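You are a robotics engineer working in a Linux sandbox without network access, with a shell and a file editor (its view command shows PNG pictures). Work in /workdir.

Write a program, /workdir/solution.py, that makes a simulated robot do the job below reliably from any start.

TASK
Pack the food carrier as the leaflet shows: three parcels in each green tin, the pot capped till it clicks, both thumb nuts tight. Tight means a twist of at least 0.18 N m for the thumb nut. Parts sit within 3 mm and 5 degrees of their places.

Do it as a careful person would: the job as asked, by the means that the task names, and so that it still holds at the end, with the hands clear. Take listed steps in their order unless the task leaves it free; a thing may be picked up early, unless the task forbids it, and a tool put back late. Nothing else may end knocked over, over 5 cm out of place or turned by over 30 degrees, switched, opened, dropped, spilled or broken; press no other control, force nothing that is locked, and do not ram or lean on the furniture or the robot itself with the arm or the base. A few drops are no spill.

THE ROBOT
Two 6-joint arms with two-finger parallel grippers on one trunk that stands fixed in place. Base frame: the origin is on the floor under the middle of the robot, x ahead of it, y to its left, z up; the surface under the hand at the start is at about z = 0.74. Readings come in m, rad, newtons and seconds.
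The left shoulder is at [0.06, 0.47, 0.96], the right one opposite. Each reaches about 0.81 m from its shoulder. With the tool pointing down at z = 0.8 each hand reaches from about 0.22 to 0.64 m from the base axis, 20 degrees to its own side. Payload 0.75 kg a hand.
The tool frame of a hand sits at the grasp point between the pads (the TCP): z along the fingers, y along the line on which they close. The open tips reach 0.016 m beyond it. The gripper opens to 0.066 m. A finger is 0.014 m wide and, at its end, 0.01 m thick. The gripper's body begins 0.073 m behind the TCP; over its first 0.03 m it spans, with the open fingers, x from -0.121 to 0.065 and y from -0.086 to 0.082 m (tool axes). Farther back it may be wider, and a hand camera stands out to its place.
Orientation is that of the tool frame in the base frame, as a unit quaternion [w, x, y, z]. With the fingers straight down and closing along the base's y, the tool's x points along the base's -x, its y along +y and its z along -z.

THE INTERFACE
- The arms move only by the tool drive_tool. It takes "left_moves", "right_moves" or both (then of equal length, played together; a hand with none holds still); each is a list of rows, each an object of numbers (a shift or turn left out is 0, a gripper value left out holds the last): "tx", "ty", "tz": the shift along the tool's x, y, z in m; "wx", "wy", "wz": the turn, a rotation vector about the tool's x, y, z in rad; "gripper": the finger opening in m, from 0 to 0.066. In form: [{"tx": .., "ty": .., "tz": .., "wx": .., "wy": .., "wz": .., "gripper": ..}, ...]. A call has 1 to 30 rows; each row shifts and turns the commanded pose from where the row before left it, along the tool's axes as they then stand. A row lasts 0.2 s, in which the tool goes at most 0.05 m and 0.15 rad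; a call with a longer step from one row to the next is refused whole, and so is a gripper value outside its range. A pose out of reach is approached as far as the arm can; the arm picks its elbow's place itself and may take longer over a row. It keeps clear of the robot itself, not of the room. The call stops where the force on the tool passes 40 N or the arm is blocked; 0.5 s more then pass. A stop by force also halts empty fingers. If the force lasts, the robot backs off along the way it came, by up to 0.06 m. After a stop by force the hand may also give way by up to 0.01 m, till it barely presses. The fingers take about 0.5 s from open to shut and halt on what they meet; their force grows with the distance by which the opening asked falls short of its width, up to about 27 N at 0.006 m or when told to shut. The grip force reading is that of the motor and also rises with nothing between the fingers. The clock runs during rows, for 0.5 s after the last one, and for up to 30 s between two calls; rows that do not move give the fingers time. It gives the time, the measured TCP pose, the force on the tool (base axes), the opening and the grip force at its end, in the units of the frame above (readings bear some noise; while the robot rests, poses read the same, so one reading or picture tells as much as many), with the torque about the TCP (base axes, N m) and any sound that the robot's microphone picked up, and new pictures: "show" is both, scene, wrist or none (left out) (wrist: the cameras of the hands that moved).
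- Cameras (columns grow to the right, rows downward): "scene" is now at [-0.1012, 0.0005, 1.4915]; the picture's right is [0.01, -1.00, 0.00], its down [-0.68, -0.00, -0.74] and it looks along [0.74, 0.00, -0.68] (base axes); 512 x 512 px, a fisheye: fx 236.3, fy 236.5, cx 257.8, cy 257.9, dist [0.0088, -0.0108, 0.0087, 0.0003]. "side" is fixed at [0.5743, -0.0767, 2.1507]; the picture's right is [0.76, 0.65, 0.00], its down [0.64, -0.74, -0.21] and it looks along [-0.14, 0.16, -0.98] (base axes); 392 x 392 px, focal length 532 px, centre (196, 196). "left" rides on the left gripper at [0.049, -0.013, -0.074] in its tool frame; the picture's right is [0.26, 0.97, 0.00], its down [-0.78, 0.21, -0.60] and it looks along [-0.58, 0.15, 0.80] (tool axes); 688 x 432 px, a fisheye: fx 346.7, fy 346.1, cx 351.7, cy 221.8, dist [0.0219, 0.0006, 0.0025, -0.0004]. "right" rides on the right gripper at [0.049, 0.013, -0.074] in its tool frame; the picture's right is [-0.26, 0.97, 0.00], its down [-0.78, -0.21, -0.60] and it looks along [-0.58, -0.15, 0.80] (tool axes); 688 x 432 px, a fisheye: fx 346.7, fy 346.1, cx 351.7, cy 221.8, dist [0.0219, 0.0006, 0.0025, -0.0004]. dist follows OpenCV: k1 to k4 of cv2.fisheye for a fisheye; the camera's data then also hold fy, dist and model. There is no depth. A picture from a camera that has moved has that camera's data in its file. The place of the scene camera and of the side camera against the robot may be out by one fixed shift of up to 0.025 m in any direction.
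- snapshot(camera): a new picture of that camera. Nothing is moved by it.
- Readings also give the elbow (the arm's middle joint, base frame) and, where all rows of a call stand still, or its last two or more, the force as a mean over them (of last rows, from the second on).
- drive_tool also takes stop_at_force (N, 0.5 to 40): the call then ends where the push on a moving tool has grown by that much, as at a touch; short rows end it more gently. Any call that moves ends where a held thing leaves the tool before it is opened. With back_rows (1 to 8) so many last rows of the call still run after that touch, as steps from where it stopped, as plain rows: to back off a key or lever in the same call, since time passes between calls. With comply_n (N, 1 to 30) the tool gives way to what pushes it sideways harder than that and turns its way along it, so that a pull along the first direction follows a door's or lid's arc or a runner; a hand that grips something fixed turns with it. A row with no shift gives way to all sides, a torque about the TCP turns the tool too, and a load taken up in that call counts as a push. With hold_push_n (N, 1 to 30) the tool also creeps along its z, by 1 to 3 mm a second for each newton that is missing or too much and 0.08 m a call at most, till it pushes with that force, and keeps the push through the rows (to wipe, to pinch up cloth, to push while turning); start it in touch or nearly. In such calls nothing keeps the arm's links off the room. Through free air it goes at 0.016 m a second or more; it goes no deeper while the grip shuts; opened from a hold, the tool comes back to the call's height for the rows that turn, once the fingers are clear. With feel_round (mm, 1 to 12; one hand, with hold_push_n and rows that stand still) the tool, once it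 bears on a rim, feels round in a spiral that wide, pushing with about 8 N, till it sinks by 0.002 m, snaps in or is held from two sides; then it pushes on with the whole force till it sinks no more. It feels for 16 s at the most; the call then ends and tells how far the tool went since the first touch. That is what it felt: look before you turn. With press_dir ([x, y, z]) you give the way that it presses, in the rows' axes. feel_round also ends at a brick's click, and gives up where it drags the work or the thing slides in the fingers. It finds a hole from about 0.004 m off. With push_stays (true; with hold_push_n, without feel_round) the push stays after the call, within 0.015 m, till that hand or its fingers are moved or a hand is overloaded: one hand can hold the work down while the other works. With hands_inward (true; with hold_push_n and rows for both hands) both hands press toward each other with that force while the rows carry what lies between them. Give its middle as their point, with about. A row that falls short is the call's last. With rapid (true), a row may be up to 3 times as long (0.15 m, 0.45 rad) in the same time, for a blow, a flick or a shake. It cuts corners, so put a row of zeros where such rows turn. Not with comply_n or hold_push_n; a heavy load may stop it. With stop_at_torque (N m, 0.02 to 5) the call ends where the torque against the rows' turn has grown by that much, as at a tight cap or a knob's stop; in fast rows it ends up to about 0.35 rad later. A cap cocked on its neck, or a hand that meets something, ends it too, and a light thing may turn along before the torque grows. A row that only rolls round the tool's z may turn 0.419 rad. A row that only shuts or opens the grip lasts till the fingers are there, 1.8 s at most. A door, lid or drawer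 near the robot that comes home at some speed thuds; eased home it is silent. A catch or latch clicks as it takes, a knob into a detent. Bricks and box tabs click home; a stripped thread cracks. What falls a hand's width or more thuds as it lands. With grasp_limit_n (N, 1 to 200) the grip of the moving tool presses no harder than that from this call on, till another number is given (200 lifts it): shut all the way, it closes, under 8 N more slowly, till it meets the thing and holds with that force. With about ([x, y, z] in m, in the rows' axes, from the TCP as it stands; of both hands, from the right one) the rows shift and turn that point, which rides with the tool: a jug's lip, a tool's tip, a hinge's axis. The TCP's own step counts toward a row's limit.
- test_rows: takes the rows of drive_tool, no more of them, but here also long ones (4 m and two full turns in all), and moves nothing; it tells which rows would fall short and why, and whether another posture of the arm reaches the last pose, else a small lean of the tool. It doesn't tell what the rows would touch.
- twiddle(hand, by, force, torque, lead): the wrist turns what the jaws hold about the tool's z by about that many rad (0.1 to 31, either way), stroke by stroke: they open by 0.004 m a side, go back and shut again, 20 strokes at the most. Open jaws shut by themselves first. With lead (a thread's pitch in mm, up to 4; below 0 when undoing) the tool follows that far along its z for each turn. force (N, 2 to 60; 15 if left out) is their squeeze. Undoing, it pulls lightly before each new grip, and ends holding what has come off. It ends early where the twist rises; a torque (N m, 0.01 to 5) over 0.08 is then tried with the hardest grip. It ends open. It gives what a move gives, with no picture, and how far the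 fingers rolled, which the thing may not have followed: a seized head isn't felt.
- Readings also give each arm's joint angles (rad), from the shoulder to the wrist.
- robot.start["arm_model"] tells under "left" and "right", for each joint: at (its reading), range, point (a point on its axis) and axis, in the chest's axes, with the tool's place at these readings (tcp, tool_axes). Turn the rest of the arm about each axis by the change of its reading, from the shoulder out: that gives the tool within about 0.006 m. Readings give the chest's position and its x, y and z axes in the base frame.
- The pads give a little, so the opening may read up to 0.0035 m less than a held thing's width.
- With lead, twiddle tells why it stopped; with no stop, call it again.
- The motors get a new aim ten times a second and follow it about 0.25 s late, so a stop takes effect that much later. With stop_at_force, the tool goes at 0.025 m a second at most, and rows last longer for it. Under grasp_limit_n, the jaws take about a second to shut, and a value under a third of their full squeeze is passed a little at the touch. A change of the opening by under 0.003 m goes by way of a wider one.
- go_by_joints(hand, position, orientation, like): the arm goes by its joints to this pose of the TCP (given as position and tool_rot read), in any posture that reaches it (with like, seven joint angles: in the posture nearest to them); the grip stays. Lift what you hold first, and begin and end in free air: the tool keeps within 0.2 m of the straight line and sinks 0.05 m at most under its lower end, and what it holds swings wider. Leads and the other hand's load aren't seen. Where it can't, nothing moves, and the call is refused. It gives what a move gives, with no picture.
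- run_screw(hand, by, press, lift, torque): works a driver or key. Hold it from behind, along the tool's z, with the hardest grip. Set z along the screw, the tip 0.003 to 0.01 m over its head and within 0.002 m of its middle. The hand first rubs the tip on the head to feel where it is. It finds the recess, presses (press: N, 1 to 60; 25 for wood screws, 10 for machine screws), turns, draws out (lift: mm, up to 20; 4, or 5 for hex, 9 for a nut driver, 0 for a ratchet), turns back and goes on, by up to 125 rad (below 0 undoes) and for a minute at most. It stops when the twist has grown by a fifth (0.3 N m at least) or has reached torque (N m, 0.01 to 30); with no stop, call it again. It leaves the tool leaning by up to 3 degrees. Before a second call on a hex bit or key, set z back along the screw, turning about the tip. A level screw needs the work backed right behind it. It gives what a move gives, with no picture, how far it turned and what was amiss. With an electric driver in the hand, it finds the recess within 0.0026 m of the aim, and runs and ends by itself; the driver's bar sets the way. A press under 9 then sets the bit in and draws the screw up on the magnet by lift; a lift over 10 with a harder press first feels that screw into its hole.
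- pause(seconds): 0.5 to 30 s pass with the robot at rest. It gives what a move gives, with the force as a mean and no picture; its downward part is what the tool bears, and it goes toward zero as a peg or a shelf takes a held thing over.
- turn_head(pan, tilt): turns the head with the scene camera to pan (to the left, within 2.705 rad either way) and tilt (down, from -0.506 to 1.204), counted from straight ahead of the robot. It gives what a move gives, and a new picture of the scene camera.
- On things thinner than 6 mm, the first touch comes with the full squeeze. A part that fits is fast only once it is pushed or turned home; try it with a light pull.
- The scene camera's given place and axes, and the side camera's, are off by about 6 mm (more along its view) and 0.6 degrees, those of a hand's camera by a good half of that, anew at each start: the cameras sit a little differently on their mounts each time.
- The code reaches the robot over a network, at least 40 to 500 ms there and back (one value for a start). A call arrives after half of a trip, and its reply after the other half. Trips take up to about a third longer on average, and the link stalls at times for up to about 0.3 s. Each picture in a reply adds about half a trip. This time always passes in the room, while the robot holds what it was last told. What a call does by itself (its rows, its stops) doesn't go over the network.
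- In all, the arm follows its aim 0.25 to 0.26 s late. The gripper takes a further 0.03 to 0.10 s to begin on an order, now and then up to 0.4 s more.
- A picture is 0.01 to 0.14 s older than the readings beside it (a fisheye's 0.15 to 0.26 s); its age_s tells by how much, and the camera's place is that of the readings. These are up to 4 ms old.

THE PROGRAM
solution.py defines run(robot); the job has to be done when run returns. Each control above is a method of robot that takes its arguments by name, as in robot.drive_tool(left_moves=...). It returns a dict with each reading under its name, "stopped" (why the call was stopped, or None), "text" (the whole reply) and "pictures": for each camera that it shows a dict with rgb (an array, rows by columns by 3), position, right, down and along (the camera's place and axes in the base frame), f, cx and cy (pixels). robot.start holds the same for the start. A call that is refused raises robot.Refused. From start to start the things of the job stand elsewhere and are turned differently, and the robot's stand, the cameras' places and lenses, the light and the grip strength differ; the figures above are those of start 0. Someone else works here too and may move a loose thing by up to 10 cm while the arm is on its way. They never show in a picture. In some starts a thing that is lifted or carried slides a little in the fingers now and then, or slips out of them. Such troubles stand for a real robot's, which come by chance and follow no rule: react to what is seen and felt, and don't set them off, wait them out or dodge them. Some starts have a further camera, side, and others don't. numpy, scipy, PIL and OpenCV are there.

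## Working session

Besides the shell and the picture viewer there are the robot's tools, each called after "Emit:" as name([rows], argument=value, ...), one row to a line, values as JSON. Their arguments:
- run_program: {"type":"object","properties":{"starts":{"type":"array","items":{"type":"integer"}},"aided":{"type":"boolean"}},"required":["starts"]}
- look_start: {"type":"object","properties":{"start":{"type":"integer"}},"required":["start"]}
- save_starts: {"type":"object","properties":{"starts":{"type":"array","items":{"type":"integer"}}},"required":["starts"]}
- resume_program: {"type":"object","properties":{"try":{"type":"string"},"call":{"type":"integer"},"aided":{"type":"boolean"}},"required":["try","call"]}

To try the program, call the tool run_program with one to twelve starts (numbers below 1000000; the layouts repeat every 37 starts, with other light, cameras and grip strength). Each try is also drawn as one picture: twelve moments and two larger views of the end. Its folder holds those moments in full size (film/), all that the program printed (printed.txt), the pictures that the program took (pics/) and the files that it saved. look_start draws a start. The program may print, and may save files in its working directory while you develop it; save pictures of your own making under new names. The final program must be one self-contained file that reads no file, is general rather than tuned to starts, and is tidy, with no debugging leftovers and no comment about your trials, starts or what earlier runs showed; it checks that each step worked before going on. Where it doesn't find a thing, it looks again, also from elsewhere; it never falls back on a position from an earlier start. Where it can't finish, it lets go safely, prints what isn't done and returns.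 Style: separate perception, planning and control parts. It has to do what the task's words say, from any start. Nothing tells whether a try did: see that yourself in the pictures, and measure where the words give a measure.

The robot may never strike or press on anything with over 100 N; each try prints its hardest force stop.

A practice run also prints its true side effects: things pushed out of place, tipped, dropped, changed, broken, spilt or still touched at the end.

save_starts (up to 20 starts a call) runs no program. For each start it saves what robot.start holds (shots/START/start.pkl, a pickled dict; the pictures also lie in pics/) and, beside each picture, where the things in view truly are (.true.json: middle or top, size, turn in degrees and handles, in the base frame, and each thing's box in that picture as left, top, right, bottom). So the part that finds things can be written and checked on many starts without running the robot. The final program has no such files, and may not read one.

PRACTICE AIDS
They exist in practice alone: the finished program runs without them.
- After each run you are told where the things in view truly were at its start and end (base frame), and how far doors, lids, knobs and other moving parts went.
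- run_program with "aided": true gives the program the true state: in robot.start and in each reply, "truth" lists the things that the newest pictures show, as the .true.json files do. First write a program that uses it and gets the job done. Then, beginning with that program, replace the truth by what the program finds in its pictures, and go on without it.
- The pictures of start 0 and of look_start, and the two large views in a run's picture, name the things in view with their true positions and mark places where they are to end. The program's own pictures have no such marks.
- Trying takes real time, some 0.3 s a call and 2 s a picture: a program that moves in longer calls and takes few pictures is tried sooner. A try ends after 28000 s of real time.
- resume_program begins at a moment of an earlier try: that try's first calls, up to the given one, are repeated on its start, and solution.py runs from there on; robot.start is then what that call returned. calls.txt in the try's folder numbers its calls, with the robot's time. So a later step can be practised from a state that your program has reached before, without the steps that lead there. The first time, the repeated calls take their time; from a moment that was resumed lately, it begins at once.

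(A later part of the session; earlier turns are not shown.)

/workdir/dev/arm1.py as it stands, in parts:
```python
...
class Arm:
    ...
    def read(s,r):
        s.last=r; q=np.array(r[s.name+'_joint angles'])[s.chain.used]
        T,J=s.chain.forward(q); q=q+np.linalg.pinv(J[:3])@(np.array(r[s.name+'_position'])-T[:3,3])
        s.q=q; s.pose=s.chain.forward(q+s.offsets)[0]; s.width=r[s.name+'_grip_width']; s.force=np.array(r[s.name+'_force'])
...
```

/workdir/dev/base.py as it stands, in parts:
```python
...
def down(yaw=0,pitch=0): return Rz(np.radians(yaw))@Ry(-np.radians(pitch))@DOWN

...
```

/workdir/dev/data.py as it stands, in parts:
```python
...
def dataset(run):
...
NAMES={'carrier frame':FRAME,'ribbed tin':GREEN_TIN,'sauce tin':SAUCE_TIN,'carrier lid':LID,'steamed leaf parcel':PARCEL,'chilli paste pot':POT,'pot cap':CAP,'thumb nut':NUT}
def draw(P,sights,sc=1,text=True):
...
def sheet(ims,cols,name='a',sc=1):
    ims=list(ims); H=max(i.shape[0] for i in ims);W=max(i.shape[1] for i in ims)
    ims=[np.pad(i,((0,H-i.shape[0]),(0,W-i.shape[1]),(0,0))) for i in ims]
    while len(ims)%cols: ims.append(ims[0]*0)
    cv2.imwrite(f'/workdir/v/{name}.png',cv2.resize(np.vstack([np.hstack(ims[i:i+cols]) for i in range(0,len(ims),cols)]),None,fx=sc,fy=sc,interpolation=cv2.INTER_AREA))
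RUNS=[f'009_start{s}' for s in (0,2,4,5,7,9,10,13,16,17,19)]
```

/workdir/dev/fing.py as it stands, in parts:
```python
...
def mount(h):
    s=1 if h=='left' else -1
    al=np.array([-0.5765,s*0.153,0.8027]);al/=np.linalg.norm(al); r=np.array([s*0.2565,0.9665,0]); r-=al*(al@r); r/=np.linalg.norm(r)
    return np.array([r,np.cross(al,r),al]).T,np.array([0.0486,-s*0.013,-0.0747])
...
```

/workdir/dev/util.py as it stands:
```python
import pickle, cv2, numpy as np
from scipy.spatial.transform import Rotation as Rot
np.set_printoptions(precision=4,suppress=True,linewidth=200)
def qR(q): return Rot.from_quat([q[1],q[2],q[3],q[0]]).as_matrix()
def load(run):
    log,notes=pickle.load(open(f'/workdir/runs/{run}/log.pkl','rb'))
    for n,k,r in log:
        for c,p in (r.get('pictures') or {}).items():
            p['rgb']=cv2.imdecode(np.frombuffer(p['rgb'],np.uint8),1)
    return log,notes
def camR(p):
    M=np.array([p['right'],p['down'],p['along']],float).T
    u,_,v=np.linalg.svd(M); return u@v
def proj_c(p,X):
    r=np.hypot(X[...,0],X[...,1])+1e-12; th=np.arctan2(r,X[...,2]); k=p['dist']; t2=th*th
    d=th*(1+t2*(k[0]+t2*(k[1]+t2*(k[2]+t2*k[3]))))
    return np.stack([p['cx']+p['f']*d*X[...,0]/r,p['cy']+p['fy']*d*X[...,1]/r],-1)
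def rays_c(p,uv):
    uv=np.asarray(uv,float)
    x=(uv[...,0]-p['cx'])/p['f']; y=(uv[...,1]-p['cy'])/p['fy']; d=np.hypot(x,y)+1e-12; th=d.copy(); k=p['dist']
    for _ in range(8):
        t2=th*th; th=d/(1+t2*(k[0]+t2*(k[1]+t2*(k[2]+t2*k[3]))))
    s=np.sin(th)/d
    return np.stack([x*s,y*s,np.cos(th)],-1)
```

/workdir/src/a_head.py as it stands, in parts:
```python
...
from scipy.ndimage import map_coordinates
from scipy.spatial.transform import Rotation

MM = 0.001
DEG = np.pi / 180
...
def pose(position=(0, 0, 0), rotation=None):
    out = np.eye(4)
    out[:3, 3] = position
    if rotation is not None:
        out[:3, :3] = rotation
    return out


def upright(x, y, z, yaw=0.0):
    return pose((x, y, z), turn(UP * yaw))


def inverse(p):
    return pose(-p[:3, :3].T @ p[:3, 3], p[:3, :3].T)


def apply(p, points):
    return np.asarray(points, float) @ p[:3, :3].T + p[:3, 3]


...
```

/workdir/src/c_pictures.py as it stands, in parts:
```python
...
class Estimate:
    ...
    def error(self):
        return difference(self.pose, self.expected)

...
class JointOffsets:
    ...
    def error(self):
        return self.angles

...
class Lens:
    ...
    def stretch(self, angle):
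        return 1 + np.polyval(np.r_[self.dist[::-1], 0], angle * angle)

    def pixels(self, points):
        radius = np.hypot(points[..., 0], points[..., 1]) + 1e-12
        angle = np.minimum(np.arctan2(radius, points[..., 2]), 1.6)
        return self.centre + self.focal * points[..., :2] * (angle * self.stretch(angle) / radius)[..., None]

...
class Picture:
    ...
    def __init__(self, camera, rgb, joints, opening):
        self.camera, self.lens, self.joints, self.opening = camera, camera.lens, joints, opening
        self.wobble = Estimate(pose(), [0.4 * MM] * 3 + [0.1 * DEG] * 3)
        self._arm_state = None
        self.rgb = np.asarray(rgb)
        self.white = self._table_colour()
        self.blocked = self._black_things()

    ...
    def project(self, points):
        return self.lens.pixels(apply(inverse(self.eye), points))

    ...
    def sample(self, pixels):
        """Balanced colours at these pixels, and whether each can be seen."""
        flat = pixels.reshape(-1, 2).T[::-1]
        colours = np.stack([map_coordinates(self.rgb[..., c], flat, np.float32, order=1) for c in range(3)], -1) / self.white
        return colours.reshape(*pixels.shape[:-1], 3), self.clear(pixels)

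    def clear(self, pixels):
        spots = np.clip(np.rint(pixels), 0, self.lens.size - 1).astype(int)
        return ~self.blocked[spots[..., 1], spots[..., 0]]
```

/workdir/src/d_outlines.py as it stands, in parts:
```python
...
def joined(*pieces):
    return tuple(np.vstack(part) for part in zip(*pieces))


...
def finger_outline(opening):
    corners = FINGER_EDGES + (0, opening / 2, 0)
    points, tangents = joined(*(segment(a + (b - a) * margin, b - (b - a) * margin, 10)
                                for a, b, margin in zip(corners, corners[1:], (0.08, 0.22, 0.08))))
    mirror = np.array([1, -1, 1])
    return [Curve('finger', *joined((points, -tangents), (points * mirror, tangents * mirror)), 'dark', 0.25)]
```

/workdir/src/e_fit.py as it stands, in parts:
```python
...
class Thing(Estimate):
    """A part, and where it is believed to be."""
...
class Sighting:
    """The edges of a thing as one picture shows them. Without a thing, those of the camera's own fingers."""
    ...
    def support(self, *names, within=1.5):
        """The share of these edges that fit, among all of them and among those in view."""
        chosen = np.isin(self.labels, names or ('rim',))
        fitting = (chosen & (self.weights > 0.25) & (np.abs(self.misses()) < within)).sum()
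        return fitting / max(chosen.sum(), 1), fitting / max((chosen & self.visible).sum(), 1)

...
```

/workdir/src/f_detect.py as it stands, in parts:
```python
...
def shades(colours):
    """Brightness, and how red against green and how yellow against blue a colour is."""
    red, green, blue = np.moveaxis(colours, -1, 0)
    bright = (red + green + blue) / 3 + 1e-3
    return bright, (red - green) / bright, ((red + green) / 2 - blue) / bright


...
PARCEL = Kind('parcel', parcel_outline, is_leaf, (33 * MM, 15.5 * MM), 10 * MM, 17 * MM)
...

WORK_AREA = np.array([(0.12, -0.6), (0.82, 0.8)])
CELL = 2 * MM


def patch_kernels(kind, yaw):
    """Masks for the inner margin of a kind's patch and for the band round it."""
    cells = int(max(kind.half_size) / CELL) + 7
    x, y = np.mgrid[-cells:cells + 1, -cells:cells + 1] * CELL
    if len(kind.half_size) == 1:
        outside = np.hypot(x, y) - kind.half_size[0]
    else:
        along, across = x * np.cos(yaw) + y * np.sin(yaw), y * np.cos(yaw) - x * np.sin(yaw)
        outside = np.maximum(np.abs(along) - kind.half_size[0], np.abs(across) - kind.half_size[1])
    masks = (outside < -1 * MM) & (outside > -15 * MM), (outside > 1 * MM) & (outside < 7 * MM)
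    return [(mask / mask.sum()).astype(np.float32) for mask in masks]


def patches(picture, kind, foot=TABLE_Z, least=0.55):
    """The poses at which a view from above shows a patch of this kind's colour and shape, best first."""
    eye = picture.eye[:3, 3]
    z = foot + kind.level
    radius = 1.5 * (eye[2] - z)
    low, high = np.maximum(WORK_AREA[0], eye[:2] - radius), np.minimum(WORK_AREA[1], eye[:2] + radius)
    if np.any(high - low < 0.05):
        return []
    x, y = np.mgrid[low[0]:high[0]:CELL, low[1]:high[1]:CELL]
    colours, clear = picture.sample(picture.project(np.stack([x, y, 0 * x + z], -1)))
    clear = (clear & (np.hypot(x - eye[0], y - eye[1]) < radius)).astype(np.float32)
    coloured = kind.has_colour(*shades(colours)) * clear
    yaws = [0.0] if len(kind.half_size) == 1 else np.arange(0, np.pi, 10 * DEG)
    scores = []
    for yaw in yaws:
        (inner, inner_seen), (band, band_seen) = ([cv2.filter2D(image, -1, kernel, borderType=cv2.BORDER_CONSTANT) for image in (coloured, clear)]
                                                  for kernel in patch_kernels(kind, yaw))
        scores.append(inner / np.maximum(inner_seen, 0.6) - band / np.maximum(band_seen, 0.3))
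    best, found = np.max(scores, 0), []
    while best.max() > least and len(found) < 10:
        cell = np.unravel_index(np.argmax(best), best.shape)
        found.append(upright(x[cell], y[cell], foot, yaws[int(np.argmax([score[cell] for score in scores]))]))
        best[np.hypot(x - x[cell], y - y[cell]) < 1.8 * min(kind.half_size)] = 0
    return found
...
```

```bash
cd /workdir; cat dev/data.py dev/arm1.py dev/log.py dev/x2.py bx.sh; cat dev/fing2.py
```

```text
import sys,pickle,time; sys.path.insert(0,'/workdir/dev')
import glob
for f in ['a_head','b_dims','k_chain','c_pictures','d_outlines','e_fit','f_detect']+[x.split('/')[-1][:-3] for x in sorted(glob.glob('/workdir/src/g_*.py'))]:
    exec(compile(open(f'/workdir/src/{f}.py').read(),f,'exec'))
np.set_printoptions(precision=2,suppress=True,linewidth=200)
def load(run):
    log,notes=pickle.load(open(f'/workdir/runs/{run}/log.pkl','rb'))
    for n,k,r in log:
        for c,p in (r.get('pictures') or {}).items():
            p['rgb']=cv2.imdecode(np.frombuffer(p['rgb'],np.uint8),1)
    return log,notes
def joints(ch,r,h):
    q=np.array(r[h+'_joint angles'])[ch.used]; T,J=ch.forward(q); return q+np.linalg.pinv(J[:3])@(np.array(r[h+'_position'])-T[:3,3])
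def dataset(run):
    log,notes=load(run); st=log[0][2]; cams={}; pics=[]; tags={n[0]:n[2] for n in notes if len(n)==3}
    for h in ('left','right'):
        ch=Chain(st['arm_model'][h],pose((0,0,0.96))); cams[h]=HandCamera(ch,st['pictures'][h],joints(ch,st,h))
    truth={}
    for i,(n,k,r) in enumerate(log):
        for t in r.get('truth') or []: truth[(t['name'],tuple(t['centre']))]=t
        for h,p in (r.get('pictures') or {}).items():
            if h in cams:
                P=Picture(cams[h],p['rgb'],joints(cams[h].chain,r,h),r[h+'_grip_width']); P.tag=tags.get(i,'start' if i==0 else ''); P.i=i; P.h=h; pics.append(P)
    return cams,pics,list(truth.values())
NAMES={'carrier frame':FRAME,'ribbed tin':GREEN_TIN,'sauce tin':SAUCE_TIN,'carrier lid':LID,'steamed leaf parcel':PARCEL,'chilli paste pot':POT,'pot cap':CAP,'thumb nut':NUT}
def draw(P,sights,sc=1,text=True):
    im=np.clip(P.rgb/P.white*128,0,255).astype(np.uint8)[...,::-1].copy(); im[P.blocked]=im[P.blocked]//2+np.uint8([40,0,0])
    im=cv2.resize(im,None,fx=sc,fy=sc,interpolation=cv2.INTER_CUBIC)
    for s in sights:
        if s.picture is not P: continue
        uv=P.project(apply(s.placed,s.points)); m=s.misses()
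        for u,w,e in zip(uv,s.weights,m):
            if np.abs(u).max()<3000: cv2.circle(im,tuple(int(a) for a in (u+.5)*sc*4-2),max(2,int(2*sc)),(0,255,0) if w>0.25 and abs(e)<1.5 else (0,0,255),-1,shift=2)
        if s.thing and text: u=P.project(s.thing.position); cv2.putText(im,s.thing.kind.name[:5],(int(u[0]*sc)-20,int(u[1]*sc)),0,.5,(255,0,255),1)
    cv2.putText(im,f'{P.i} {P.h} {P.tag}',(5,15),0,.5,(0,0,255)); return im
def sheet(ims,cols,name='a',sc=1):
    ims=list(ims); H=max(i.shape[0] for i in ims);W=max(i.shape[1] for i in ims)
    ims=[np.pad(i,((0,H-i.shape[0]),(0,W-i.shape[1]),(0,0))) for i in ims]
    while len(ims)%cols: ims.append(ims[0]*0)
    cv2.imwrite(f'/workdir/v/{name}.png',cv2.resize(np.vstack([np.hstack(ims[i:i+cols]) for i in range(0,len(ims),cols)]),None,fx=sc,fy=sc,interpolation=cv2.INTER_AREA))
RUNS=[f'009_start{s}' for s in (0,2,4,5,7,9,10,13,16,17,19)]
ROW_KEYS=('tx','ty','tz','wx','wy','wz')
class Arm:
    def __init__(s,robot,name,offsets=np.zeros(6)):
        s.robot=robot; s.name=name; st=robot.start
        s.chain=Chain(st.get('arm_model',MODEL)[name],pose((0,0,0.96))); s.offsets=np.radians(offsets); s.read(st); s.aim=s.q.copy()
    def read(s,r):
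        s.last=r; q=np.array(r[s.name+'_joint angles'])[s.chain.used]
        T,J=s.chain.forward(q); q=q+np.linalg.pinv(J[:3])@(np.array(r[s.name+'_position'])-T[:3,3])
        s.q=q; s.pose=s.chain.forward(q+s.offsets)[0]; s.width=r[s.name+'_grip_width']; s.force=np.array(r[s.name+'_force'])
    def sync(s): s.aim=s.q.copy()
    def posture(s,G):
        d=G[:3,3]-s.chain.shoulder; a=-np.arctan2(d[1],d[0]); yaw=np.arctan2(-G[0,1],G[1,1])
        q=s.chain.solve(G,np.array([a,0.2,1.6,0,1.3,wrapped(a+yaw)]))
        if q is None: return None
        q[5]=wrapped(q[5]); return q if np.all((q>s.chain.limits[:,0]+0.1)&(q<s.chain.limits[:,1]-0.1)) else None
    def rows(s,goals,step=0.034,astep=0.1):
        out=[]; aim=s.aim; q=aim+s.offsets; A=s.chain.forward(q)[0]; P=s.chain.forward(aim)[0]
        for G in goals:
            g=s.posture(G)
            if g is None: return None,None
            swing=(g[5]-g[0])-(q[5]-q[0]); d=difference(nudged(G,np.r_[0,0,0,0,0,-swing]),A)
            n=max(1,int(np.ceil(max(np.linalg.norm(d[:3])/step,(np.linalg.norm(d[3:])+abs(swing))/astep))))
            for k in range(1,n+1):
                u=k/n; u=0.3*u+0.7*u*u*(3-2*u)
                q=s.chain.solve(nudged(nudged(A,d*u),np.r_[0,0,0,0,0,swing*u]),q)
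                if q is None: return None,None
                T=s.chain.forward(q-s.offsets)[0]; D=inverse(P)@T; P=T
                out.append(dict(zip(ROW_KEYS,map(float,np.r_[D[:3,3],rotvec_of(D)]))))
            A=G
        return out,q-s.offsets
    def reaches(s,*goals):
        rows,_=s.rows(goals,0.2,0.6)
        if rows is None: print('no ik',goals[-1][:3,3]); return False
        t=s.robot.test_rows(**{s.name+'_moves':rows})['text']
        if 'every row is in reach' not in t: print(goals[-1][:3,3],t)
        return 'every row is in reach' in t
    def drive(s,rows,show=None,tag='',**kw):
        while rows:
            part,rows=rows[:30],rows[30:]
            s.read(s.robot.drive_tool(**{s.name+'_moves':part},**kw,**({'show':show} if show and not rows else {})))
            if s.last['stopped']: s.sync(); break
        e=difference(s.chain.forward(s.q)[0],s.chain.forward(s.aim)[0])
        s.robot.notes.append((len(s.robot.log)-1,s.name,tag))
        print(f"{len(s.robot.log)-1:3d} {s.name[0]} {tag:8s} p {np.round(s.pose[:3,3]*1e3,1)} e {np.round(e[:3]*1e3,1)} {np.round(e[3:]/DEG,1)} F {s.force} w {s.width} g {s.last[s.name+'_finger_force']} {s.last['stopped'] or ''}",file=LOG)
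        return s.last
    def go(s,*goals,step=0.034,grip=None,rest=0,**kw):
        rows,s.aim=s.rows(goals,step); rows+=[{} for _ in range(rest)]
        if grip is not None: rows[0]['gripper']=grip
        return s.drive(rows,**kw)
    def grip(s,w,**kw): return s.drive([dict(gripper=w),{}],tag='grip',**kw)
    def hover(s,G,tol=0.8*MM,hop=0.02,tries=4,**kw):
        for k in range(tries):
            s.go(raised(G,hop),raised(G,hop),raised(G,hop/2),G,tag='hover'); s.sync()
            e=difference(s.pose,G)
            if np.hypot(*e[:2])<tol and np.linalg.norm(e[3:])<0.5*DEG and abs(e[2])<2*MM: break
def run(robot):
    global LOG
    LOG=open('moves.txt','w')
    robot=Logged(robot)
    np.set_printoptions(suppress=True,linewidth=200)
    try: body(robot)
    finally: robot.dump(); LOG.close()
import pickle
class Logged:
    """development wrapper: records all calls"""
    def __init__(s,robot):
        s._r=robot; s.start=robot.start; s.Refused=robot.Refused; s.log=[('start',{},robot.start)]; s.notes=[]
    def __getattr__(s,name):
        f=getattr(s._r,name)
        def g(**kw):
            r=f(**kw); s.log.append((name,kw,r)); return r
        return g
    def dump(s):
        import pickle
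        out=[]
        for n,k,r in s.log:
            r=dict(r)
            if r.get('pictures'):
                r['pictures']={c:dict(p,rgb=cv2.imencode('.png',np.ascontiguousarray(p['rgb']))[1].tobytes()) for c,p in r['pictures'].items()}
            out.append((n,k,r))
        pickle.dump((out,s.notes),open('log.pkl','wb'))
def body(robot):
    L=Arm(robot,'left'); R=Arm(robot,'right'); st=robot.start
    def shot(A,tag,x,y,z,yaw,pitch,via=None):
        G=tool_down((x,y,z),yaw*DEG,pitch*DEG); path=[G]
        if via: path=[at_height(A.pose,via),at_height(G,via),G]
        if A.reaches(*path): A.go(*path,rest=2,show='wrist',tag=tag)
    for A in (L,R):
        if A.pose[2,3]<1.0: A.go(at_height(A.pose,1.02))
    R.go(tool_down((0.3,-0.35,1.03)))
    for v in ((0.32,0.15,1.02,0,-10),(0.42,0.05,0.97,80,0),(0.48,0.30,0.97,90,0),(0.34,0.45,1.02,0,-15),(0.46,0.62,0.97,-80,0),(0.46,0.36,1.0,-150,0),(0.32,0.40,0.96,-80,0)):
        shot(L,'survey',*v)
    L.go(tool_down((0.33,0.5,1.03)))
    for v in ((0.33,-0.30,1.02,0,-15),(0.48,-0.25,0.97,10,0),(0.48,-0.22,0.97,90,0),(0.40,-0.08,0.96,-80,0),(0.32,-0.03,1.02,0,-10),(0.32,-0.03,0.97,75,10)):
        shot(R,'survey',*v)
    T=robot.snapshot(camera='scene')['truth']
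    seen={}
    for n,k,r in robot.log:
        for t in r.get('truth') or []: seen[(t['name'],tuple(t['centre']))]=t
    def of(name): return [t for t in seen.values() if name in t['name']]
    F=of('frame')[0]; fx,fy,_=F['centre']; fa=wrapped(F['yaw']*DEG-np.pi/2,np.pi)
    def aim(A,tag,target,dist,yaw,pitch,off,via=None):
        # the camera at dist from the target, which lies off degrees from the tool's z
        G=tool_down((0,0,0),yaw*DEG,pitch*DEG); p=np.array([0.049,0,-0.074])+dist*np.array([-np.sin(off*DEG),0,np.cos(off*DEG)])
        shot(A,tag,*(np.array(target)-apply(G,p)),yaw,pitch,via)
    az=np.degrees(np.arctan2(fy+0.47,fx-0.06))
    for d,pi in ((0.26,25),(0.32,35)): aim(R,'watch',(fx,fy,0.86),d,az+5,pi,20)
    for name in ('parcel','nut','paste','cap'):
        th=[t for t in of(name) if 'tray' not in t['name']]; th.sort(key=lambda t:t['centre'][1]); t=th[0]
        if t['centre'][1]<0.0:
            out=np.degrees(np.arctan2(t['centre'][1]+0.47,t['centre'][0]-0.06))
            yaw=wrapped(t['yaw']-out,180)+out if name=='parcel' else out
            aim(R,name,t['centre'],0.19,yaw,0,20,via=0.93)
    R.go(at_height(R.pose,1.0),tool_down((0.3,-0.35,1.03)))
    aim(L,'frame',(fx,fy,0.878),0.15,fa/DEG,0,15)
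    aim(L,'frame',(fx,fy,0.878),0.19,fa/DEG+90,0,27)
    aim(L,'frame',(fx,fy,0.878),0.15,fa/DEG-150,0,15)
    for t in of('tin')+of('lid'):
        yaw=wrapped(t['yaw']+90,180)
        aim(L,t['name'],t['centre'],0.26,yaw,0,20,via=0.97)
#!/bin/bash
cd /workdir; cat src/a_head.py src/k_chain.py dev/log.py dev/model0.py dev/arm1.py "$@" > solution.py
import sys; sys.path.insert(0,'/workdir/dev')
from fing import *
log,notes=load('005_start0')
G=[]
vs=[]
for i in (-3,-2,-1,2,10,13):
    r=log[i][2]; p=r['pictures']['left']; vs.append(dict(h='left',p=p,w=r['left_grip_width'],g=p['rgb'].max(2).astype(float)))
G.append(vs)
for s in range(1,40):
    st=pickle.load(open(f'shots/{s}/start.pkl','rb'))
    for h in ('left','right'): G.append([dict(h=h,p=st['pictures'][h],w=st[h+'_grip_width'],g=st['pictures'][h]['rgb'].max(2).astype(float))])
M=np.load('dev/finger.npy')
xs=[fit(g[-1],M,np.zeros(6),(40,30,20,10,4)) for g in G]
def gres(g,M,x): return np.r_[np.concatenate([res(v,M,x)[:-6]*(3 if len(g)>1 else 1) for v in g]),x/np.array([.003]*3+[.005]*3)]
for it in range(14):
    L=30 if it<3 else 10 if it<6 else 4
    for g,x in zip(G,xs):
        for v in g: v['m']=meas(v,M,x,L if len(g)>1 else 5)
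    for k in range(2):
        pw=np.array([3,3,3,3,3,3,3,3,3000,3,3,3000.])**2
        H=np.diag(pw);gg=pw*(M-M0).ravel();keep=[]
        for g,x in zip(G,xs):
            r,J=jac(lambda z:gres(g,z[:12].reshape(4,3),z[12:]),np.r_[M.ravel(),x]); w=wts(r,(L*2 if it<6 else 3) if len(g)>1 else 1)
            A=J.T@(J*w[:,None]);b=J.T@(w*r); Ai=np.linalg.inv(A[12:,12:]); K=A[:12,12:]@Ai; H+=A[:12,:12]-K@A[12:,:12]; gg+=b[:12]-K@b[12:]; keep.append((Ai,A[12:,:12],b[12:]))
        d=-np.linalg.solve(H,gg); M=M+d.reshape(4,3)
        xs=[x-Ai@(b+B@d) for x,(Ai,B,b) in zip(xs,keep)]
    print(it,(M*1e3).ravel().round(1),(xs[0]*1e3).round(1),[round(np.median(np.abs(res(v,M,xs[0])))/2,2) for v in G[0]])
xs=np.array(xs); print('mean',xs[1::2].mean(0)*1e3,xs[2::2].mean(0)*1e3,'sd',xs.std(0)*1e3)
print(np.median([np.median(np.abs(res(g[0],M,x)))/2 for g,x in zip(G,xs)]))
np.save('dev/finger2.npy',M)
ims=[]
for v in G[0][:4]:
    im=cv2.resize((255*(v['p']['rgb'][...,::-1]/255.)**0.6).astype(np.uint8),None,fx=2,fy=2)
    for u in pr(v,segs(M,v['w'])[0],xs[0]): cv2.circle(im,tuple(int(a) for a in u*2+.5),2,(0,0,255),-1)
    ims.append(im[150:650,200:1200])
cv2.imwrite('v/a.png',cv2.resize(np.vstack([np.hstack(ims[:2]),np.hstack(ims[2:])]),None,fx=.7,fy=.7))
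```

```bash
cd /workdir; cat dev/fing.py; cat dev/x1.py; cat mk.py; ls runs | head -50; cat start0/pics/*.true.json 2>/dev/null | head -50; ls start0/pics shots/0 shots/0/pics
```

```text
import sys; sys.path.insert(0,'/workdir/dev')
from util import *
from scipy.ndimage import map_coordinates
def mount(h):
    s=1 if h=='left' else -1
    al=np.array([-0.5765,s*0.153,0.8027]);al/=np.linalg.norm(al); r=np.array([s*0.2565,0.9665,0]); r-=al*(al@r); r/=np.linalg.norm(r)
    return np.array([r,np.cross(al,r),al]).T,np.array([0.0486,-s*0.013,-0.0747])
M0=np.array([[0.005,0.0,0.016],[-0.005,0.0,0.016],[0.016,0.009,-0.012],[-0.013,0.0,-0.030]])
W=[];D=[]
for a,b in ((0,1),(2,0),(1,3)):
    for t in (np.linspace(0.2,0.8,8) if a==0 else np.linspace(0.08,0.92,10)):
        w=np.zeros(4);w[a]=1-t;w[b]=t;W.append(w);d=np.zeros(4);d[a]=-1;d[b]=1;D.append(d)
W=np.array(W);D=np.array(D);S=np.r_[-np.ones(len(W)),np.ones(len(W))]
def segs(M,w):
    X=W@M+[0,w/2,0];T=D@M
    return np.vstack([X*[1,-1,1],X]),np.vstack([T*[1,-1,1],T]),S
def pr(v,X,x):
    R,t=v.setdefault('mt',None) or v.update(mt=mount(v['h'])) or v['mt']; R=cv2.Rodrigues(x[3:])[0]@R
    return proj_c(v['p'],(X-t-x[:3])@R)
def meas(v,M,x,L):
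    X,T,S=segs(M,v['w']); uv=pr(v,X,x); d=pr(v,X+T*1e-2,x)-uv; d/=np.linalg.norm(d,axis=1)[:,None]; n=-np.c_[d[:,1],-d[:,0]]*S[:,None]
    s=np.arange(-L,L+.01,.25); pts=uv[:,None]+n[:,None]*s[None,:,None]
    pf=map_coordinates(v['g'],[pts[...,1],pts[...,0]],order=1,mode='nearest')
    g=(pf[:,8:]-pf[:,:-8])*(pf[:,:-8]<75)/(pf[:,:-8]+30); k=g.argmax(1)
    off=np.zeros(len(k))
    for i in range(len(k)):
        a,b=max(0,k[i]-6),k[i]+16; seg=pf[i,a:b]; dd=np.clip(np.diff(seg),0,None)**2; off[i]=((s[a:b][:-1]+.125)*dd).sum()/(dd.sum()+1e-9)
    return uv+n*off[:,None],n,(g.max(1)>0.35)*1.0
def jac(f,x):
    r=f(x); return r,np.array([(f(x+d)-r)/1e-6 for d in np.eye(len(x))*1e-6]).T
def wts(r,c): w=1/(1+(r/c)**2); w[-6:]=1; return w
def fit(v,M,x,Ls):
    for L in Ls:
        v['m']=meas(v,M,x,L)
        for k in range(3):
            r,J=jac(lambda x:res(v,M,x),x); w=wts(r,max(1,L/3))*np.r_[[1/max(1,L/4)**2]*(len(r)-6),[1]*6]; x=x-np.linalg.solve(J.T@(J*w[:,None]),J.T@(w*r))
    return x
def res(v,M,x):
    q,n,w=v['m']; return np.r_[((pr(v,segs(M,v['w'])[0],x)-q)*n).sum(1)*w*2,x/np.array([.003]*3+[.005]*3)]
if __name__=='__main__':
    V=[]
    for s in range(40):
        st=pickle.load(open(f'shots/{s}/start.pkl','rb'))
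        for h in ('left','right'): V.append(dict(h=h,p=st['pictures'][h],w=st[h+'_grip_width'],g=st['pictures'][h]['rgb'].max(2).astype(float)))
    M=M0.copy()
    xs=[fit(v,M,np.zeros(6),(40,30,20,10)) for v in V]
    for it in range(12):
        pw=np.array([100,100,100,100,100,100,30,30,3000,30,30,3000.])**2
        H=np.diag(pw);g=pw*(M-M0).ravel()
        for v,x in zip(V,xs):
            r,J=jac(lambda z:res(v,z[:12].reshape(4,3),z[12:]),np.r_[M.ravel(),x]); w=wts(r,1 if it>3 else 5)
            A=J.T@(J*w[:,None]);b=J.T@(w*r); K=A[:12,12:]@np.linalg.inv(A[12:,12:]); H+=A[:12,:12]-K@A[12:,:12]; g+=b[:12]-K@b[12:]
        M=M-np.linalg.solve(H,g).reshape(4,3)
        xs=[fit(v,M,x if it%4 else np.zeros(6),(10,4) if it%4 else (40,30,20,10,5)) for v,x in zip(V,xs)]
    print(M*1e3, np.median([np.median(np.abs(res(v,M,x)))/2 for v,x in zip(V,xs)]))
    xs=np.array(xs); print('mean',xs[0::2].mean(0)*1e3,xs[1::2].mean(0)*1e3,'sd',xs.std(0)*1e3); print(xs[:8]*1e3)
    ims=[]
    for v,x in list(zip(V,xs))[:4]:
        im=cv2.resize(v['p']['rgb'][...,::-1],None,fx=2,fy=2)
        for u in pr(v,segs(M,v['w'])[0],x): cv2.circle(im,tuple(int(a) for a in u*2+.5),2,(0,0,255),-1)
        ims.append(im[150:650,200:1200])
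    cv2.imwrite('v/a.png',cv2.resize(np.vstack([np.hstack(ims[:2]),np.hstack(ims[2:])]),None,fx=.7,fy=.7))
    log,notes=load('005_start0')
    for i in (-5,-3,-2,-1,2):
        r=log[i][2]; p=r['pictures']['left']; v=dict(h='left',p=p,w=r['left_grip_width'],g=p['rgb'].max(2).astype(float))
        print(v['w'],fit(v,M,xs[0],(10,5,4))*1e3)
    np.save('dev/finger.npy',M)
def body(robot):
    L=Arm(robot,'left',[1.7,0.56,-0.7,-4.4,0,-1.16]); R=Arm(robot,'right',[-0.6,-0.2,0,0.7,0.9,1.0])
    R.go(tool_down((0.33,0.0,1.0),80*DEG,25*DEG),tag='watch')
    c=np.array([0.272,0.543,0.778]); ear=-92*DEG
    for ang,depth in ((90,0.010),(90,0.0),(90,0.005)):
        a=wrapped(ear,np.pi)-ang*DEG   # direction from the centre to the grip
        G=tool_down(c+heading(a)*0.065-UP*depth,a+np.pi/2)
        L.go(raised(G,0.08),rest=2,show='wrist',tag='above')
        L.go(raised(G,0.04),grip=0.03,rest=2)
        L.hover(raised(G,0.03)); L.go(G,step=0.01,show='wrist',tag='in')
        L.grip(0.0,show='wrist')
        truth(robot,'ribbed',c)
        L.go(raised(G,0.15),rest=2,show='wrist',tag='lift')
        truth(robot,'ribbed',c)
        if depth==0.005: break
        L.go(raised(G,0.02)); L.go(raised(G,-0.003),step=0.005,tag='down'); L.grip(0.03); L.go(raised(G,0.08),grip=0.066)
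        t=truth(robot,'ribbed',c); c[:2]=t['centre'][:2]; ear=t['yaw']*DEG
    t=truth(robot,'ribbed',c)
    H=inverse(L.pose)@upright(*t['centre'][:2],t['centre'][2]+0.019,wrapped(t['yaw']*DEG,np.pi))
    print(np.round(H,4))
    F=upright(0.296,0.281,0.878+0.008+0.007,95*DEG)
    G=F@inverse(H)
    if G[0,3]<F[0,3]: G=F@upright(0,0,0,np.pi)@inverse(H)
    L.go(at_height(L.pose,0.96),at_height(G,0.96)); L.hover(G)
    robot.snapshot(camera='left'); robot.snapshot(camera='right'); truth(robot,'ribbed',F[:3,3])
import sys, cv2, numpy as np
# mk.py out cols scale rot files...
out,cols,sc,rot=sys.argv[1],int(sys.argv[2]),float(sys.argv[3]),int(sys.argv[4])
ims=[]
for f in sys.argv[5:]:
    im=cv2.imread(f)
    if rot: im=im[::-1,::-1].copy()
    im=cv2.resize(im,None,fx=sc,fy=sc,interpolation=cv2.INTER_CUBIC if sc>1 else cv2.INTER_AREA)
    cv2.putText(im,f.split('/')[-1][:-4],(5,15),0,0.5,(0,0,255),1)
    ims.append(im)
H=max(i.shape[0] for i in ims);W=max(i.shape[1] for i in ims)
ims=[np.pad(i,((0,H-i.shape[0]),(0,W-i.shape[1]),(0,0))) for i in ims]
while len(ims)%cols: ims.append(ims[0]*0)
cv2.imwrite(out,np.vstack([np.hstack(ims[i:i+cols]) for i in range(0,len(ims),cols)]))
003_start0
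004_start4
005_start0
006_start0
007_start0
007_start1
007_start2
008_start0
009_start0
009_start1
009_start10
009_start13
009_start16
009_start17
009_start19
009_start2
009_start4
009_start5
009_start7
009_start9
shots/0:
pics
start.pkl

shots/0/pics:
000_left.json
000_left.png
000_left.true.json
000_right.json
000_right.png
000_right.true.json
000_scene.json
000_scene.png
000_scene.true.json
000_side.json
000_side.png
000_side.true.json

start0/pics:
000_left.json
000_left.png
000_right.json
000_right.png
000_scene.json
000_scene.png
000_side.json
000_side.png
```

View /workdir/start0/pics/000_scene.png

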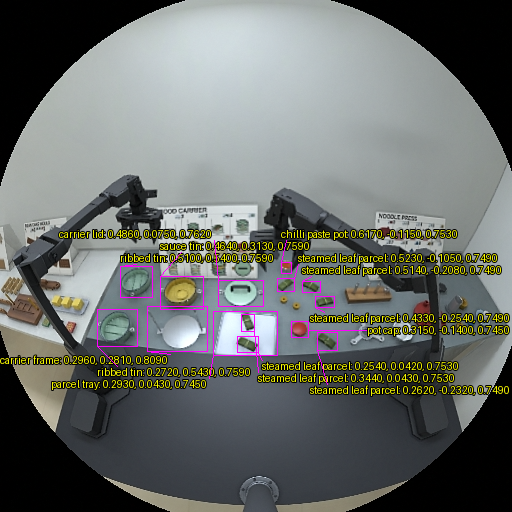

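View /workdir/start0/pics/000_left.png

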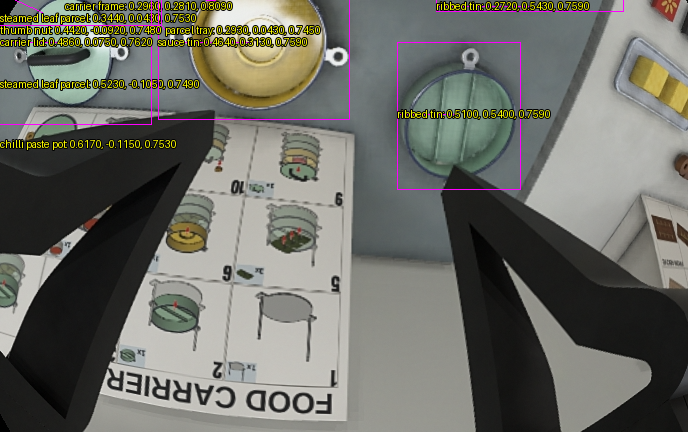

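```bash
cd /workdir; python3 - <<'E'
import re
p='src/d_outlines.py'; s=open(p).read()
s=s.replace("joined((points, -tangents), (points * mirror, tangents * mirror))","joined((points, tangents), (points * mirror, -tangents * mirror))")
open(p,'w').write(s)
p='src/c_pictures.py'; s=open(p).read()
s=s.replace("""        return 1 + np.polyval(np.r_[self.dist[::-1], 0], angle * angle)
""","""        (k1, k2, k3, k4), square = self.dist, angle * angle
        return 1 + square * (k1 + square * (k2 + square * (k3 + square * k4)))
""")
s=s.replace("""        flat = pixels.reshape(-1, 2).T[::-1]
        colours = np.stack([map_coordinates(self.rgb[..., c], flat, np.float32, order=1) for c in range(3)], -1) / self.white
        return colours.reshape(*pixels.shape[:-1], 3), self.clear(pixels)
""","""        return cv2.remap(self.rgb, pixels.astype(np.float32), None, cv2.INTER_LINEAR) / self.white, self.clear(pixels)
""")
s=s.replace("self.rgb = np.asarray(rgb)","self.rgb = np.ascontiguousarray(rgb)")
open(p,'w').write(s)
p='src/a_head.py'; s=open(p).read()
s=s.replace("from scipy.ndimage import map_coordinates\n","")
open(p,'w').write(s)
E
cat > dev/t1.py <<'E'
exec(open('/workdir/dev/data.py').read())
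for run in RUNS[:6]:
    t=time.time(); cams,pics,truth=dataset(run); t1=time.time()
    for h,c in cams.items():
        ss=[Sighting(P) for P in pics if P.h==h][:8]
        d=fit(ss,[c.mount],(40,30,20,10,5,3,3))
        print(run,h,c.mount.error()*1e3,d[0]*1e3,np.mean([s.support('finger')[0] for s in ss]).round(2),round(t1-t,1),round(time.time()-t1,1))
print({t['name'] for t in truth}); print([t for t in truth if 'frame' in t['name'] or 'leaf' in t['name']][:3])
E
python3 dev/t1.py
```

```text
009_start0 left [ -4.72   6.33   6.87 -17.96   0.08   3.  ] [0.08 0.11 0.08 0.96 1.23 0.67] 0.99 1.2 0.3
009_start0 right [-2.78 -1.54  2.02  7.39  4.13  4.05] [0.1  0.13 0.1  1.06 1.39 0.77] 0.98 1.2 0.5
009_start2 left [-0.59 -1.41 -0.21 -2.91  2.89 -0.11] [0.11 0.14 0.11 1.09 1.41 0.8 ] 0.93 1.2 0.3
009_start2 right [-3.35  1.42  3.05 -1.79 -1.74  1.68] [0.1  0.13 0.1  1.09 1.42 0.79] 0.95 1.2 0.5
009_start4 left [ 4.67 -0.2   1.1  -4.2   0.9  -2.17] [0.13 0.19 0.13 1.39 1.71 1.17] 0.94 1.3 0.3
009_start4 right [-3.58 -4.7   1.78  3.87 -1.61  5.99] [0.09 0.12 0.09 1.01 1.33 0.74] 0.97 1.3 0.5
009_start5 left [ 2.58  6.17 -0.91  3.54  0.58 -5.2 ] [0.11 0.15 0.11 1.15 1.45 0.92] 0.98 1.1 0.2
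009_start5 right [-0.07  1.22 -2.32 -0.15  4.28 -0.33] [0.12 0.16 0.12 1.23 1.57 0.9 ] 0.98 1.1 0.5
009_start7 left [ 1.19  1.74 -0.92 -3.29  3.98 -2.02] [0.11 0.15 0.11 1.12 1.44 0.85] 0.99 1.2 0.2
009_start7 right [ 1.91 -2.87 -1.39  3.23  2.81  5.11] [0.11 0.15 0.11 1.11 1.43 0.86] 0.98 1.2 0.5
009_start9 left [-2.12  2.45  1.38 -9.04  5.96 -4.25] [0.11 0.14 0.1  1.12 1.47 0.84] 0.96 1.2 0.2
009_start9 right [ 6.36  3.46 -7.65 10.16  5.64  6.62] [0.13 0.17 0.13 1.25 1.62 0.99] 0.99 1.2 0.5
{'parcel tray', 'bean paste block', 'press leg', 'chilli paste pot', 'ribbed tin', 'leaflet', 'steamed leaf parcel', 'press cradle', 'thumb nut', 'pot cap', 'carrier frame', 'carrier lid', 'flower stamp', 'sauce tin'}
[{'name': 'carrier frame', 'centre': [0.325, 0.107, 0.809], 'size': [0.184, 0.14, 0.138], 'yaw': -85.0, 'tilt': 0, 'foot_top_z': [0.74, 0.878]}, {'name': 'steamed leaf parcel', 'centre': [0.289, -0.107, 0.753], 'size': [0.066, 0.029, 0.017], 'yaw': -86.0, 'tilt': 0, 'foot_top_z': [0.744, 0.761]}, {'name': 'steamed leaf parcel', 'centre': [0.349, -0.106, 0.753], 'size': [0.066, 0.029, 0.017], 'yaw': -93.0, 'tilt': 0, 'foot_top_z': [0.744, 0.761]}]
```

```bash
cd /workdir; python3 - <<'E'
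p='src/f_detect.py'; s=open(p).read()
i=s.index("WORK_AREA =")
s=s[:i]+'''WORK_AREA = np.array([(0.12, -0.6), (0.82, 0.8)])


class PlanView:
    """A picture as a camera in the same place would take it looking straight down."""

    WIDEST, CELL = 1.5, 1 / 140

    def __init__(self, picture):
        self.eye = picture.eye[:3, 3]
        x, y = np.mgrid[-self.WIDEST:self.WIDEST:self.CELL, -self.WIDEST:self.WIDEST:self.CELL].astype(np.float32)
        self.rays = np.stack([x, y, 0 * x - 1], -1)
        colours, clear = picture.sample(picture.project(self.eye + self.rays))
        spots = self.spots(TABLE_Z)[..., :2]
        self.clear = clear & (np.hypot(x, y) < self.WIDEST) & (spots > WORK_AREA[0]).all(2) & (spots < WORK_AREA[1]).all(2)
        self.shades = shades(colours.astype(np.float32))

    def spots(self, z):
        return self.eye + self.rays * (self.eye[2] - z)

    def kernels(self, kind, z, yaw):
        """Masks for the inner margin of a kind's patch and for the band round it."""
        cell = self.CELL * (self.eye[2] - z)
        cells = int((max(kind.half_size) + 10 * MM) / cell)
        x, y = np.mgrid[-cells:cells + 1, -cells:cells + 1] * cell
        if len(kind.half_size) == 1:
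            outside = np.hypot(x, y) - kind.half_size[0]
        else:
            along, across = x * np.cos(yaw) + y * np.sin(yaw), y * np.cos(yaw) - x * np.sin(yaw)
            outside = np.maximum(np.abs(along) - kind.half_size[0], np.abs(across) - kind.half_size[1])
        masks = (outside < -1 * MM) & (outside > -15 * MM), (outside > 1 * MM) & (outside < 7 * MM)
        return [(mask / mask.sum()).astype(np.float32) for mask in masks]

    def patches(self, kind, foot=TABLE_Z, least=0.5):
        """The poses at which a patch of this kind's colour and shape shows, best first."""
        z = foot + kind.level
        layers = np.dstack([kind.has_colour(*self.shades) & self.clear, self.clear]).astype(np.float32)
        yaws = [0.0] if len(kind.half_size) == 1 else np.arange(0, np.pi, 15 * DEG)
        scores = []
        for yaw in yaws:
            inner, band = (cv2.filter2D(layers, -1, kernel, borderType=cv2.BORDER_CONSTANT) for kernel in self.kernels(kind, z, yaw))
            scores.append(inner[..., 0] / np.maximum(inner[..., 1], 0.6) - band[..., 0] / np.maximum(band[..., 1], 0.3))
        best, spots, found = np.max(scores, 0), self.spots(z), []
        while best.max() > least and len(found) < 10:
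            cell = np.unravel_index(np.argmax(best), best.shape)
            found.append(upright(*spots[cell][:2], foot, yaws[int(np.argmax([score[cell] for score in scores]))]))
            best[np.linalg.norm(spots - spots[cell], axis=2) < 1.8 * min(kind.half_size)] = 0
        return found


def detect(picture, kinds, spread=None, foot=TABLE_Z):
    """Sightings of all things of these kinds whose outline fits the picture."""
    view, found = PlanView(picture), []
    for kind in kinds:
        for guess in view.patches(kind, foot):
            sighting = Sighting(picture, Thing(kind, guess, ON_TABLE if spread is None else spread), ('rim',))
            fit([sighting], [sighting.thing], (12, 8, 5, 3) if kind.yaw_marks else (6, 4, 3))
            of_all, of_visible = sighting.support(within=1.5 if kind.yaw_marks else 2.5)
            if of_all > 0.45 and of_visible > 0.7:
                found.append(sighting)
    return found
'''
open(p,'w').write(s)
E
cat > dev/t2.py <<'E'
exec(open('/workdir/dev/data.py').read())
KINDS=list(NAMES.values())
import cProfile,pstats
cams,pics,truth=dataset(RUNS[int(sys.argv[1])])
for h,c in cams.items(): fit([Sighting(P) for P in pics if P.h==h][:3],[c.mount],(40,30,20,10,5,3,3))
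pr=cProfile.Profile(); pr.enable()
ims=[]
for P in pics:
    if P.tag in('survey',):
        ss=detect(P,KINDS,ROUGHLY_ON_TABLE); ims.append(draw(P,ss))
pr.disable(); pstats.Stats(pr).sort_stats('tottime').print_stats(8)
sheet(ims,3,sc=0.75)
E
python3 dev/t2.py 1 | cut -c1-150 | tail -20
```

```text
         1205445 function calls in 36.847 seconds

   Ordered by: internal time
   List reduced from 256 to 8 due to restriction <8>

   ncalls  tottime  percall  cumtime  percall filename:lineno(function)
      418   32.317    0.077   32.317    0.077 {filter2D}
    27545    0.659    0.000    0.659    0.000 {method 'reduce' of 'numpy.ufunc' objects}
       88    0.418    0.005   33.835    0.384 f_detect:97(patches)
       99    0.278    0.003    0.278    0.003 f_detect:81(spots)
     4420    0.173    0.000    0.598    0.000 a_head:26(rotvec_of)
     1849    0.155    0.000    0.210    0.000 c_pictures:50(pixels)
     4511    0.142    0.000    0.142    0.000 {Rodrigues}
```

View /workdir/v/a.png

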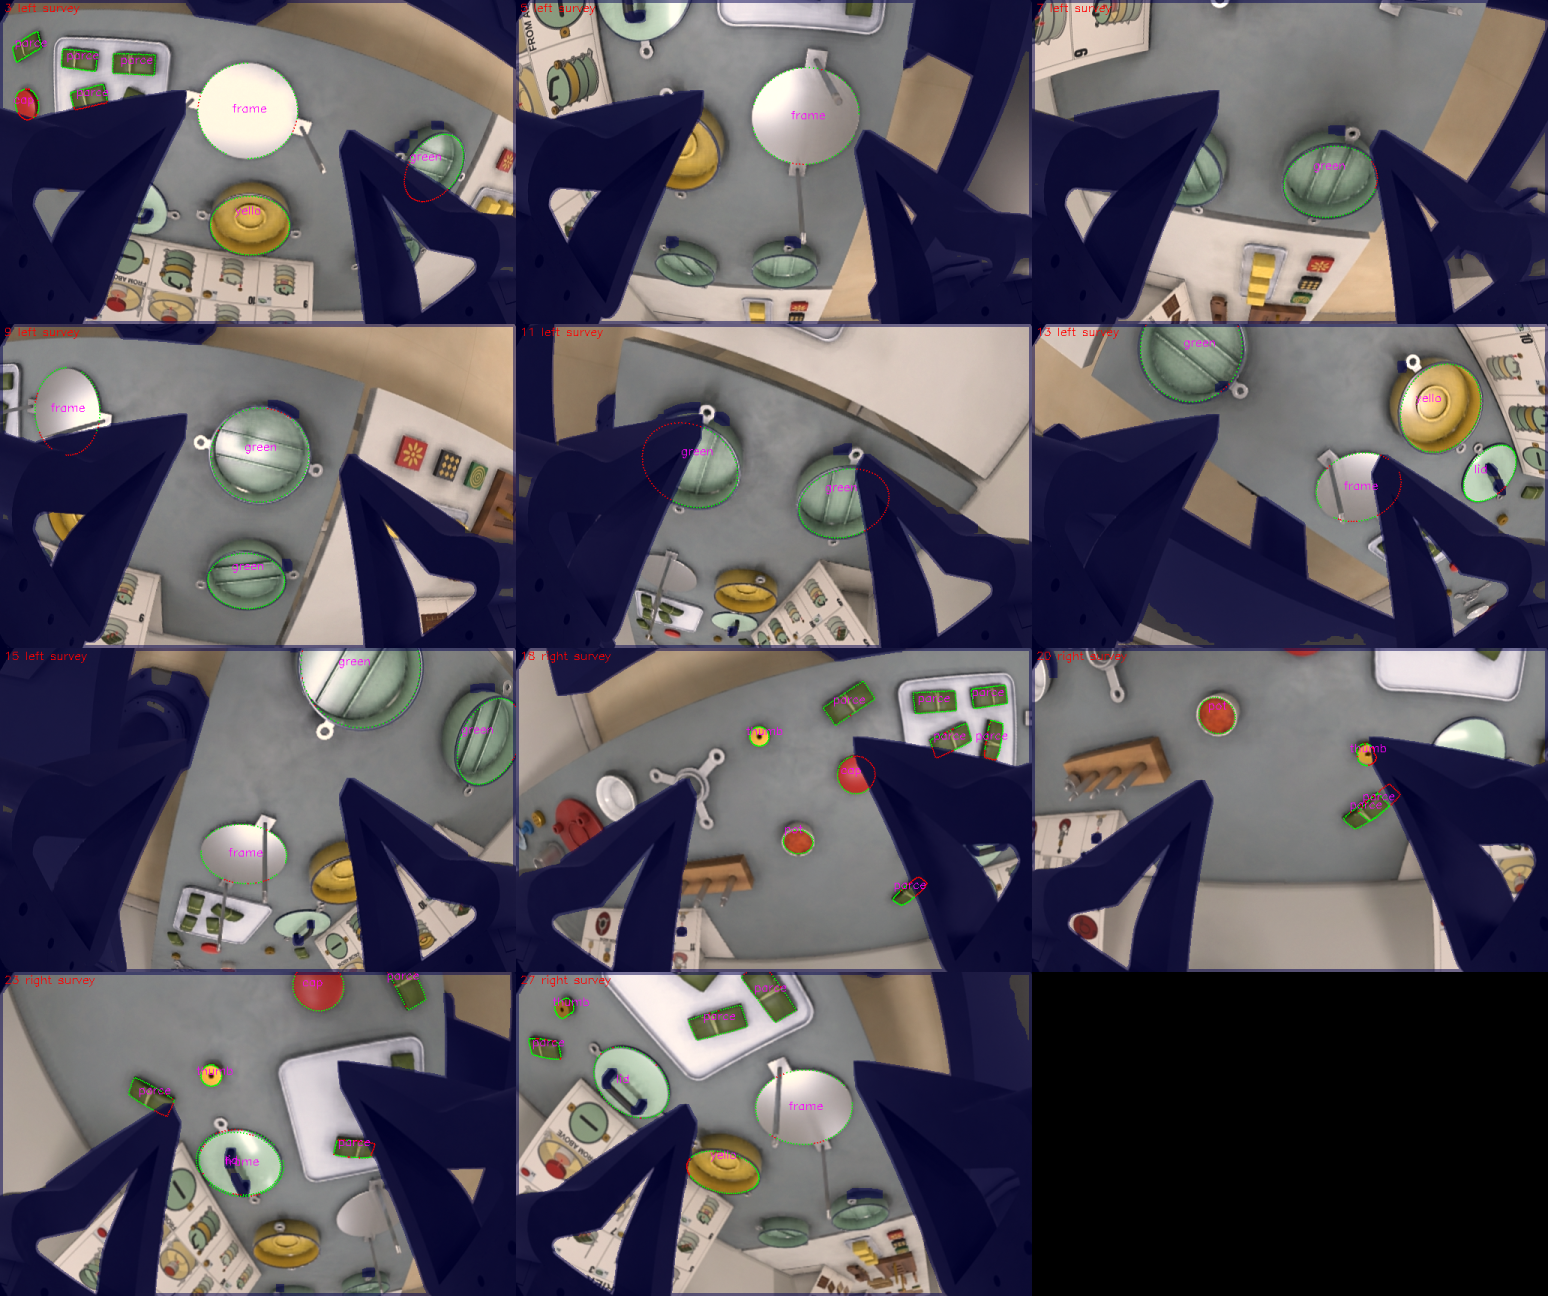

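```bash
cd /workdir; python3 - <<'E'
p='src/f_detect.py'; s=open(p).read()
s=s.replace("WIDEST, CELL = 1.5, 1 / 140","WIDEST, CELL = 1.5, 1 / 110")
s=s.replace("""        layers = np.dstack([kind.has_colour(*self.shades) & self.clear, self.clear]).astype(np.float32)
""","""        coloured = kind.has_colour(*self.shades) & self.clear
        if coloured.sum() < 20:
            return []
        layers = np.array([coloured, self.clear], np.float32)
""")
s=s.replace("""            inner, band = (cv2.filter2D(layers, -1, kernel, borderType=cv2.BORDER_CONSTANT) for kernel in self.kernels(kind, z, yaw))
            scores.append(inner[..., 0] / np.maximum(inner[..., 1], 0.6) - band[..., 0] / np.maximum(band[..., 1], 0.3))
""","""            inner, band = (fftconvolve(layers, kernel[None], 'same', axes=(1, 2)) for kernel in self.kernels(kind, z, yaw))
            scores.append(inner[0] / np.maximum(inner[1], 0.6) - band[0] / np.maximum(band[1], 0.3))
""")
open(p,'w').write(s)
p='src/a_head.py'; s=open(p).read()
s=s.replace("from scipy.spatial.transform import Rotation\n","from scipy.signal import fftconvolve\nfrom scipy.spatial.transform import Rotation\n")
open(p,'w').write(s)
E
cat > dev/ba.py <<'E'
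# truth-associated calibration: the reference for dimensions and colours
exec(open('/workdir/dev/data.py').read())
KINDS=list(NAMES.values())
def true_things(truth):
    out=[]
    for t in truth:
        if t['name'] in NAMES:
            th=Thing(NAMES[t['name']],upright(*t['centre'][:2],t['foot_top_z'][0],t['yaw']*DEG)); th.true=th.pose.copy()
            if not any(o.kind is th.kind and np.linalg.norm(o.position-th.position)<0.005 for o in out): out.append(th)
    return out
def calibrate(run):
    cams,pics,truth=dataset(run); things=true_things(truth)
    for h,c in cams.items(): fs=[Sighting(P) for P in pics if P.h==h][1:4]; fit(fs,[c.mount],(40,30,20,10,5,3,3)); c.fs=fs
    use=[]
    for P in pics[2:]:
        for s in detect(P,KINDS,ROUGHLY_ON_TABLE):
            c=sorted((t for t in things if t.kind is s.thing.kind),key=lambda t:np.linalg.norm((t.position-s.thing.position)[:2]))
            if c and c[0].kind not in (PARCEL,) and np.linalg.norm((c[0].position-s.thing.position)[:2])<0.04:
                s.thing=c[0]; s.points=apply(inverse(c[0].pose),s.points*0+apply(upright(*c[0].position,s.yaw0),s.points)) if hasattr(s,'yaw0') else s.points
                use.append(s)
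    return cams,pics,things,use
if __name__=='__main__':
    t=time.time(); cams,pics,things,use=calibrate(RUNS[0]); print(time.time()-t,len(pics),len(use))
E
python3 dev/ba.py
```

```text
10.359433650970459 24 45
```

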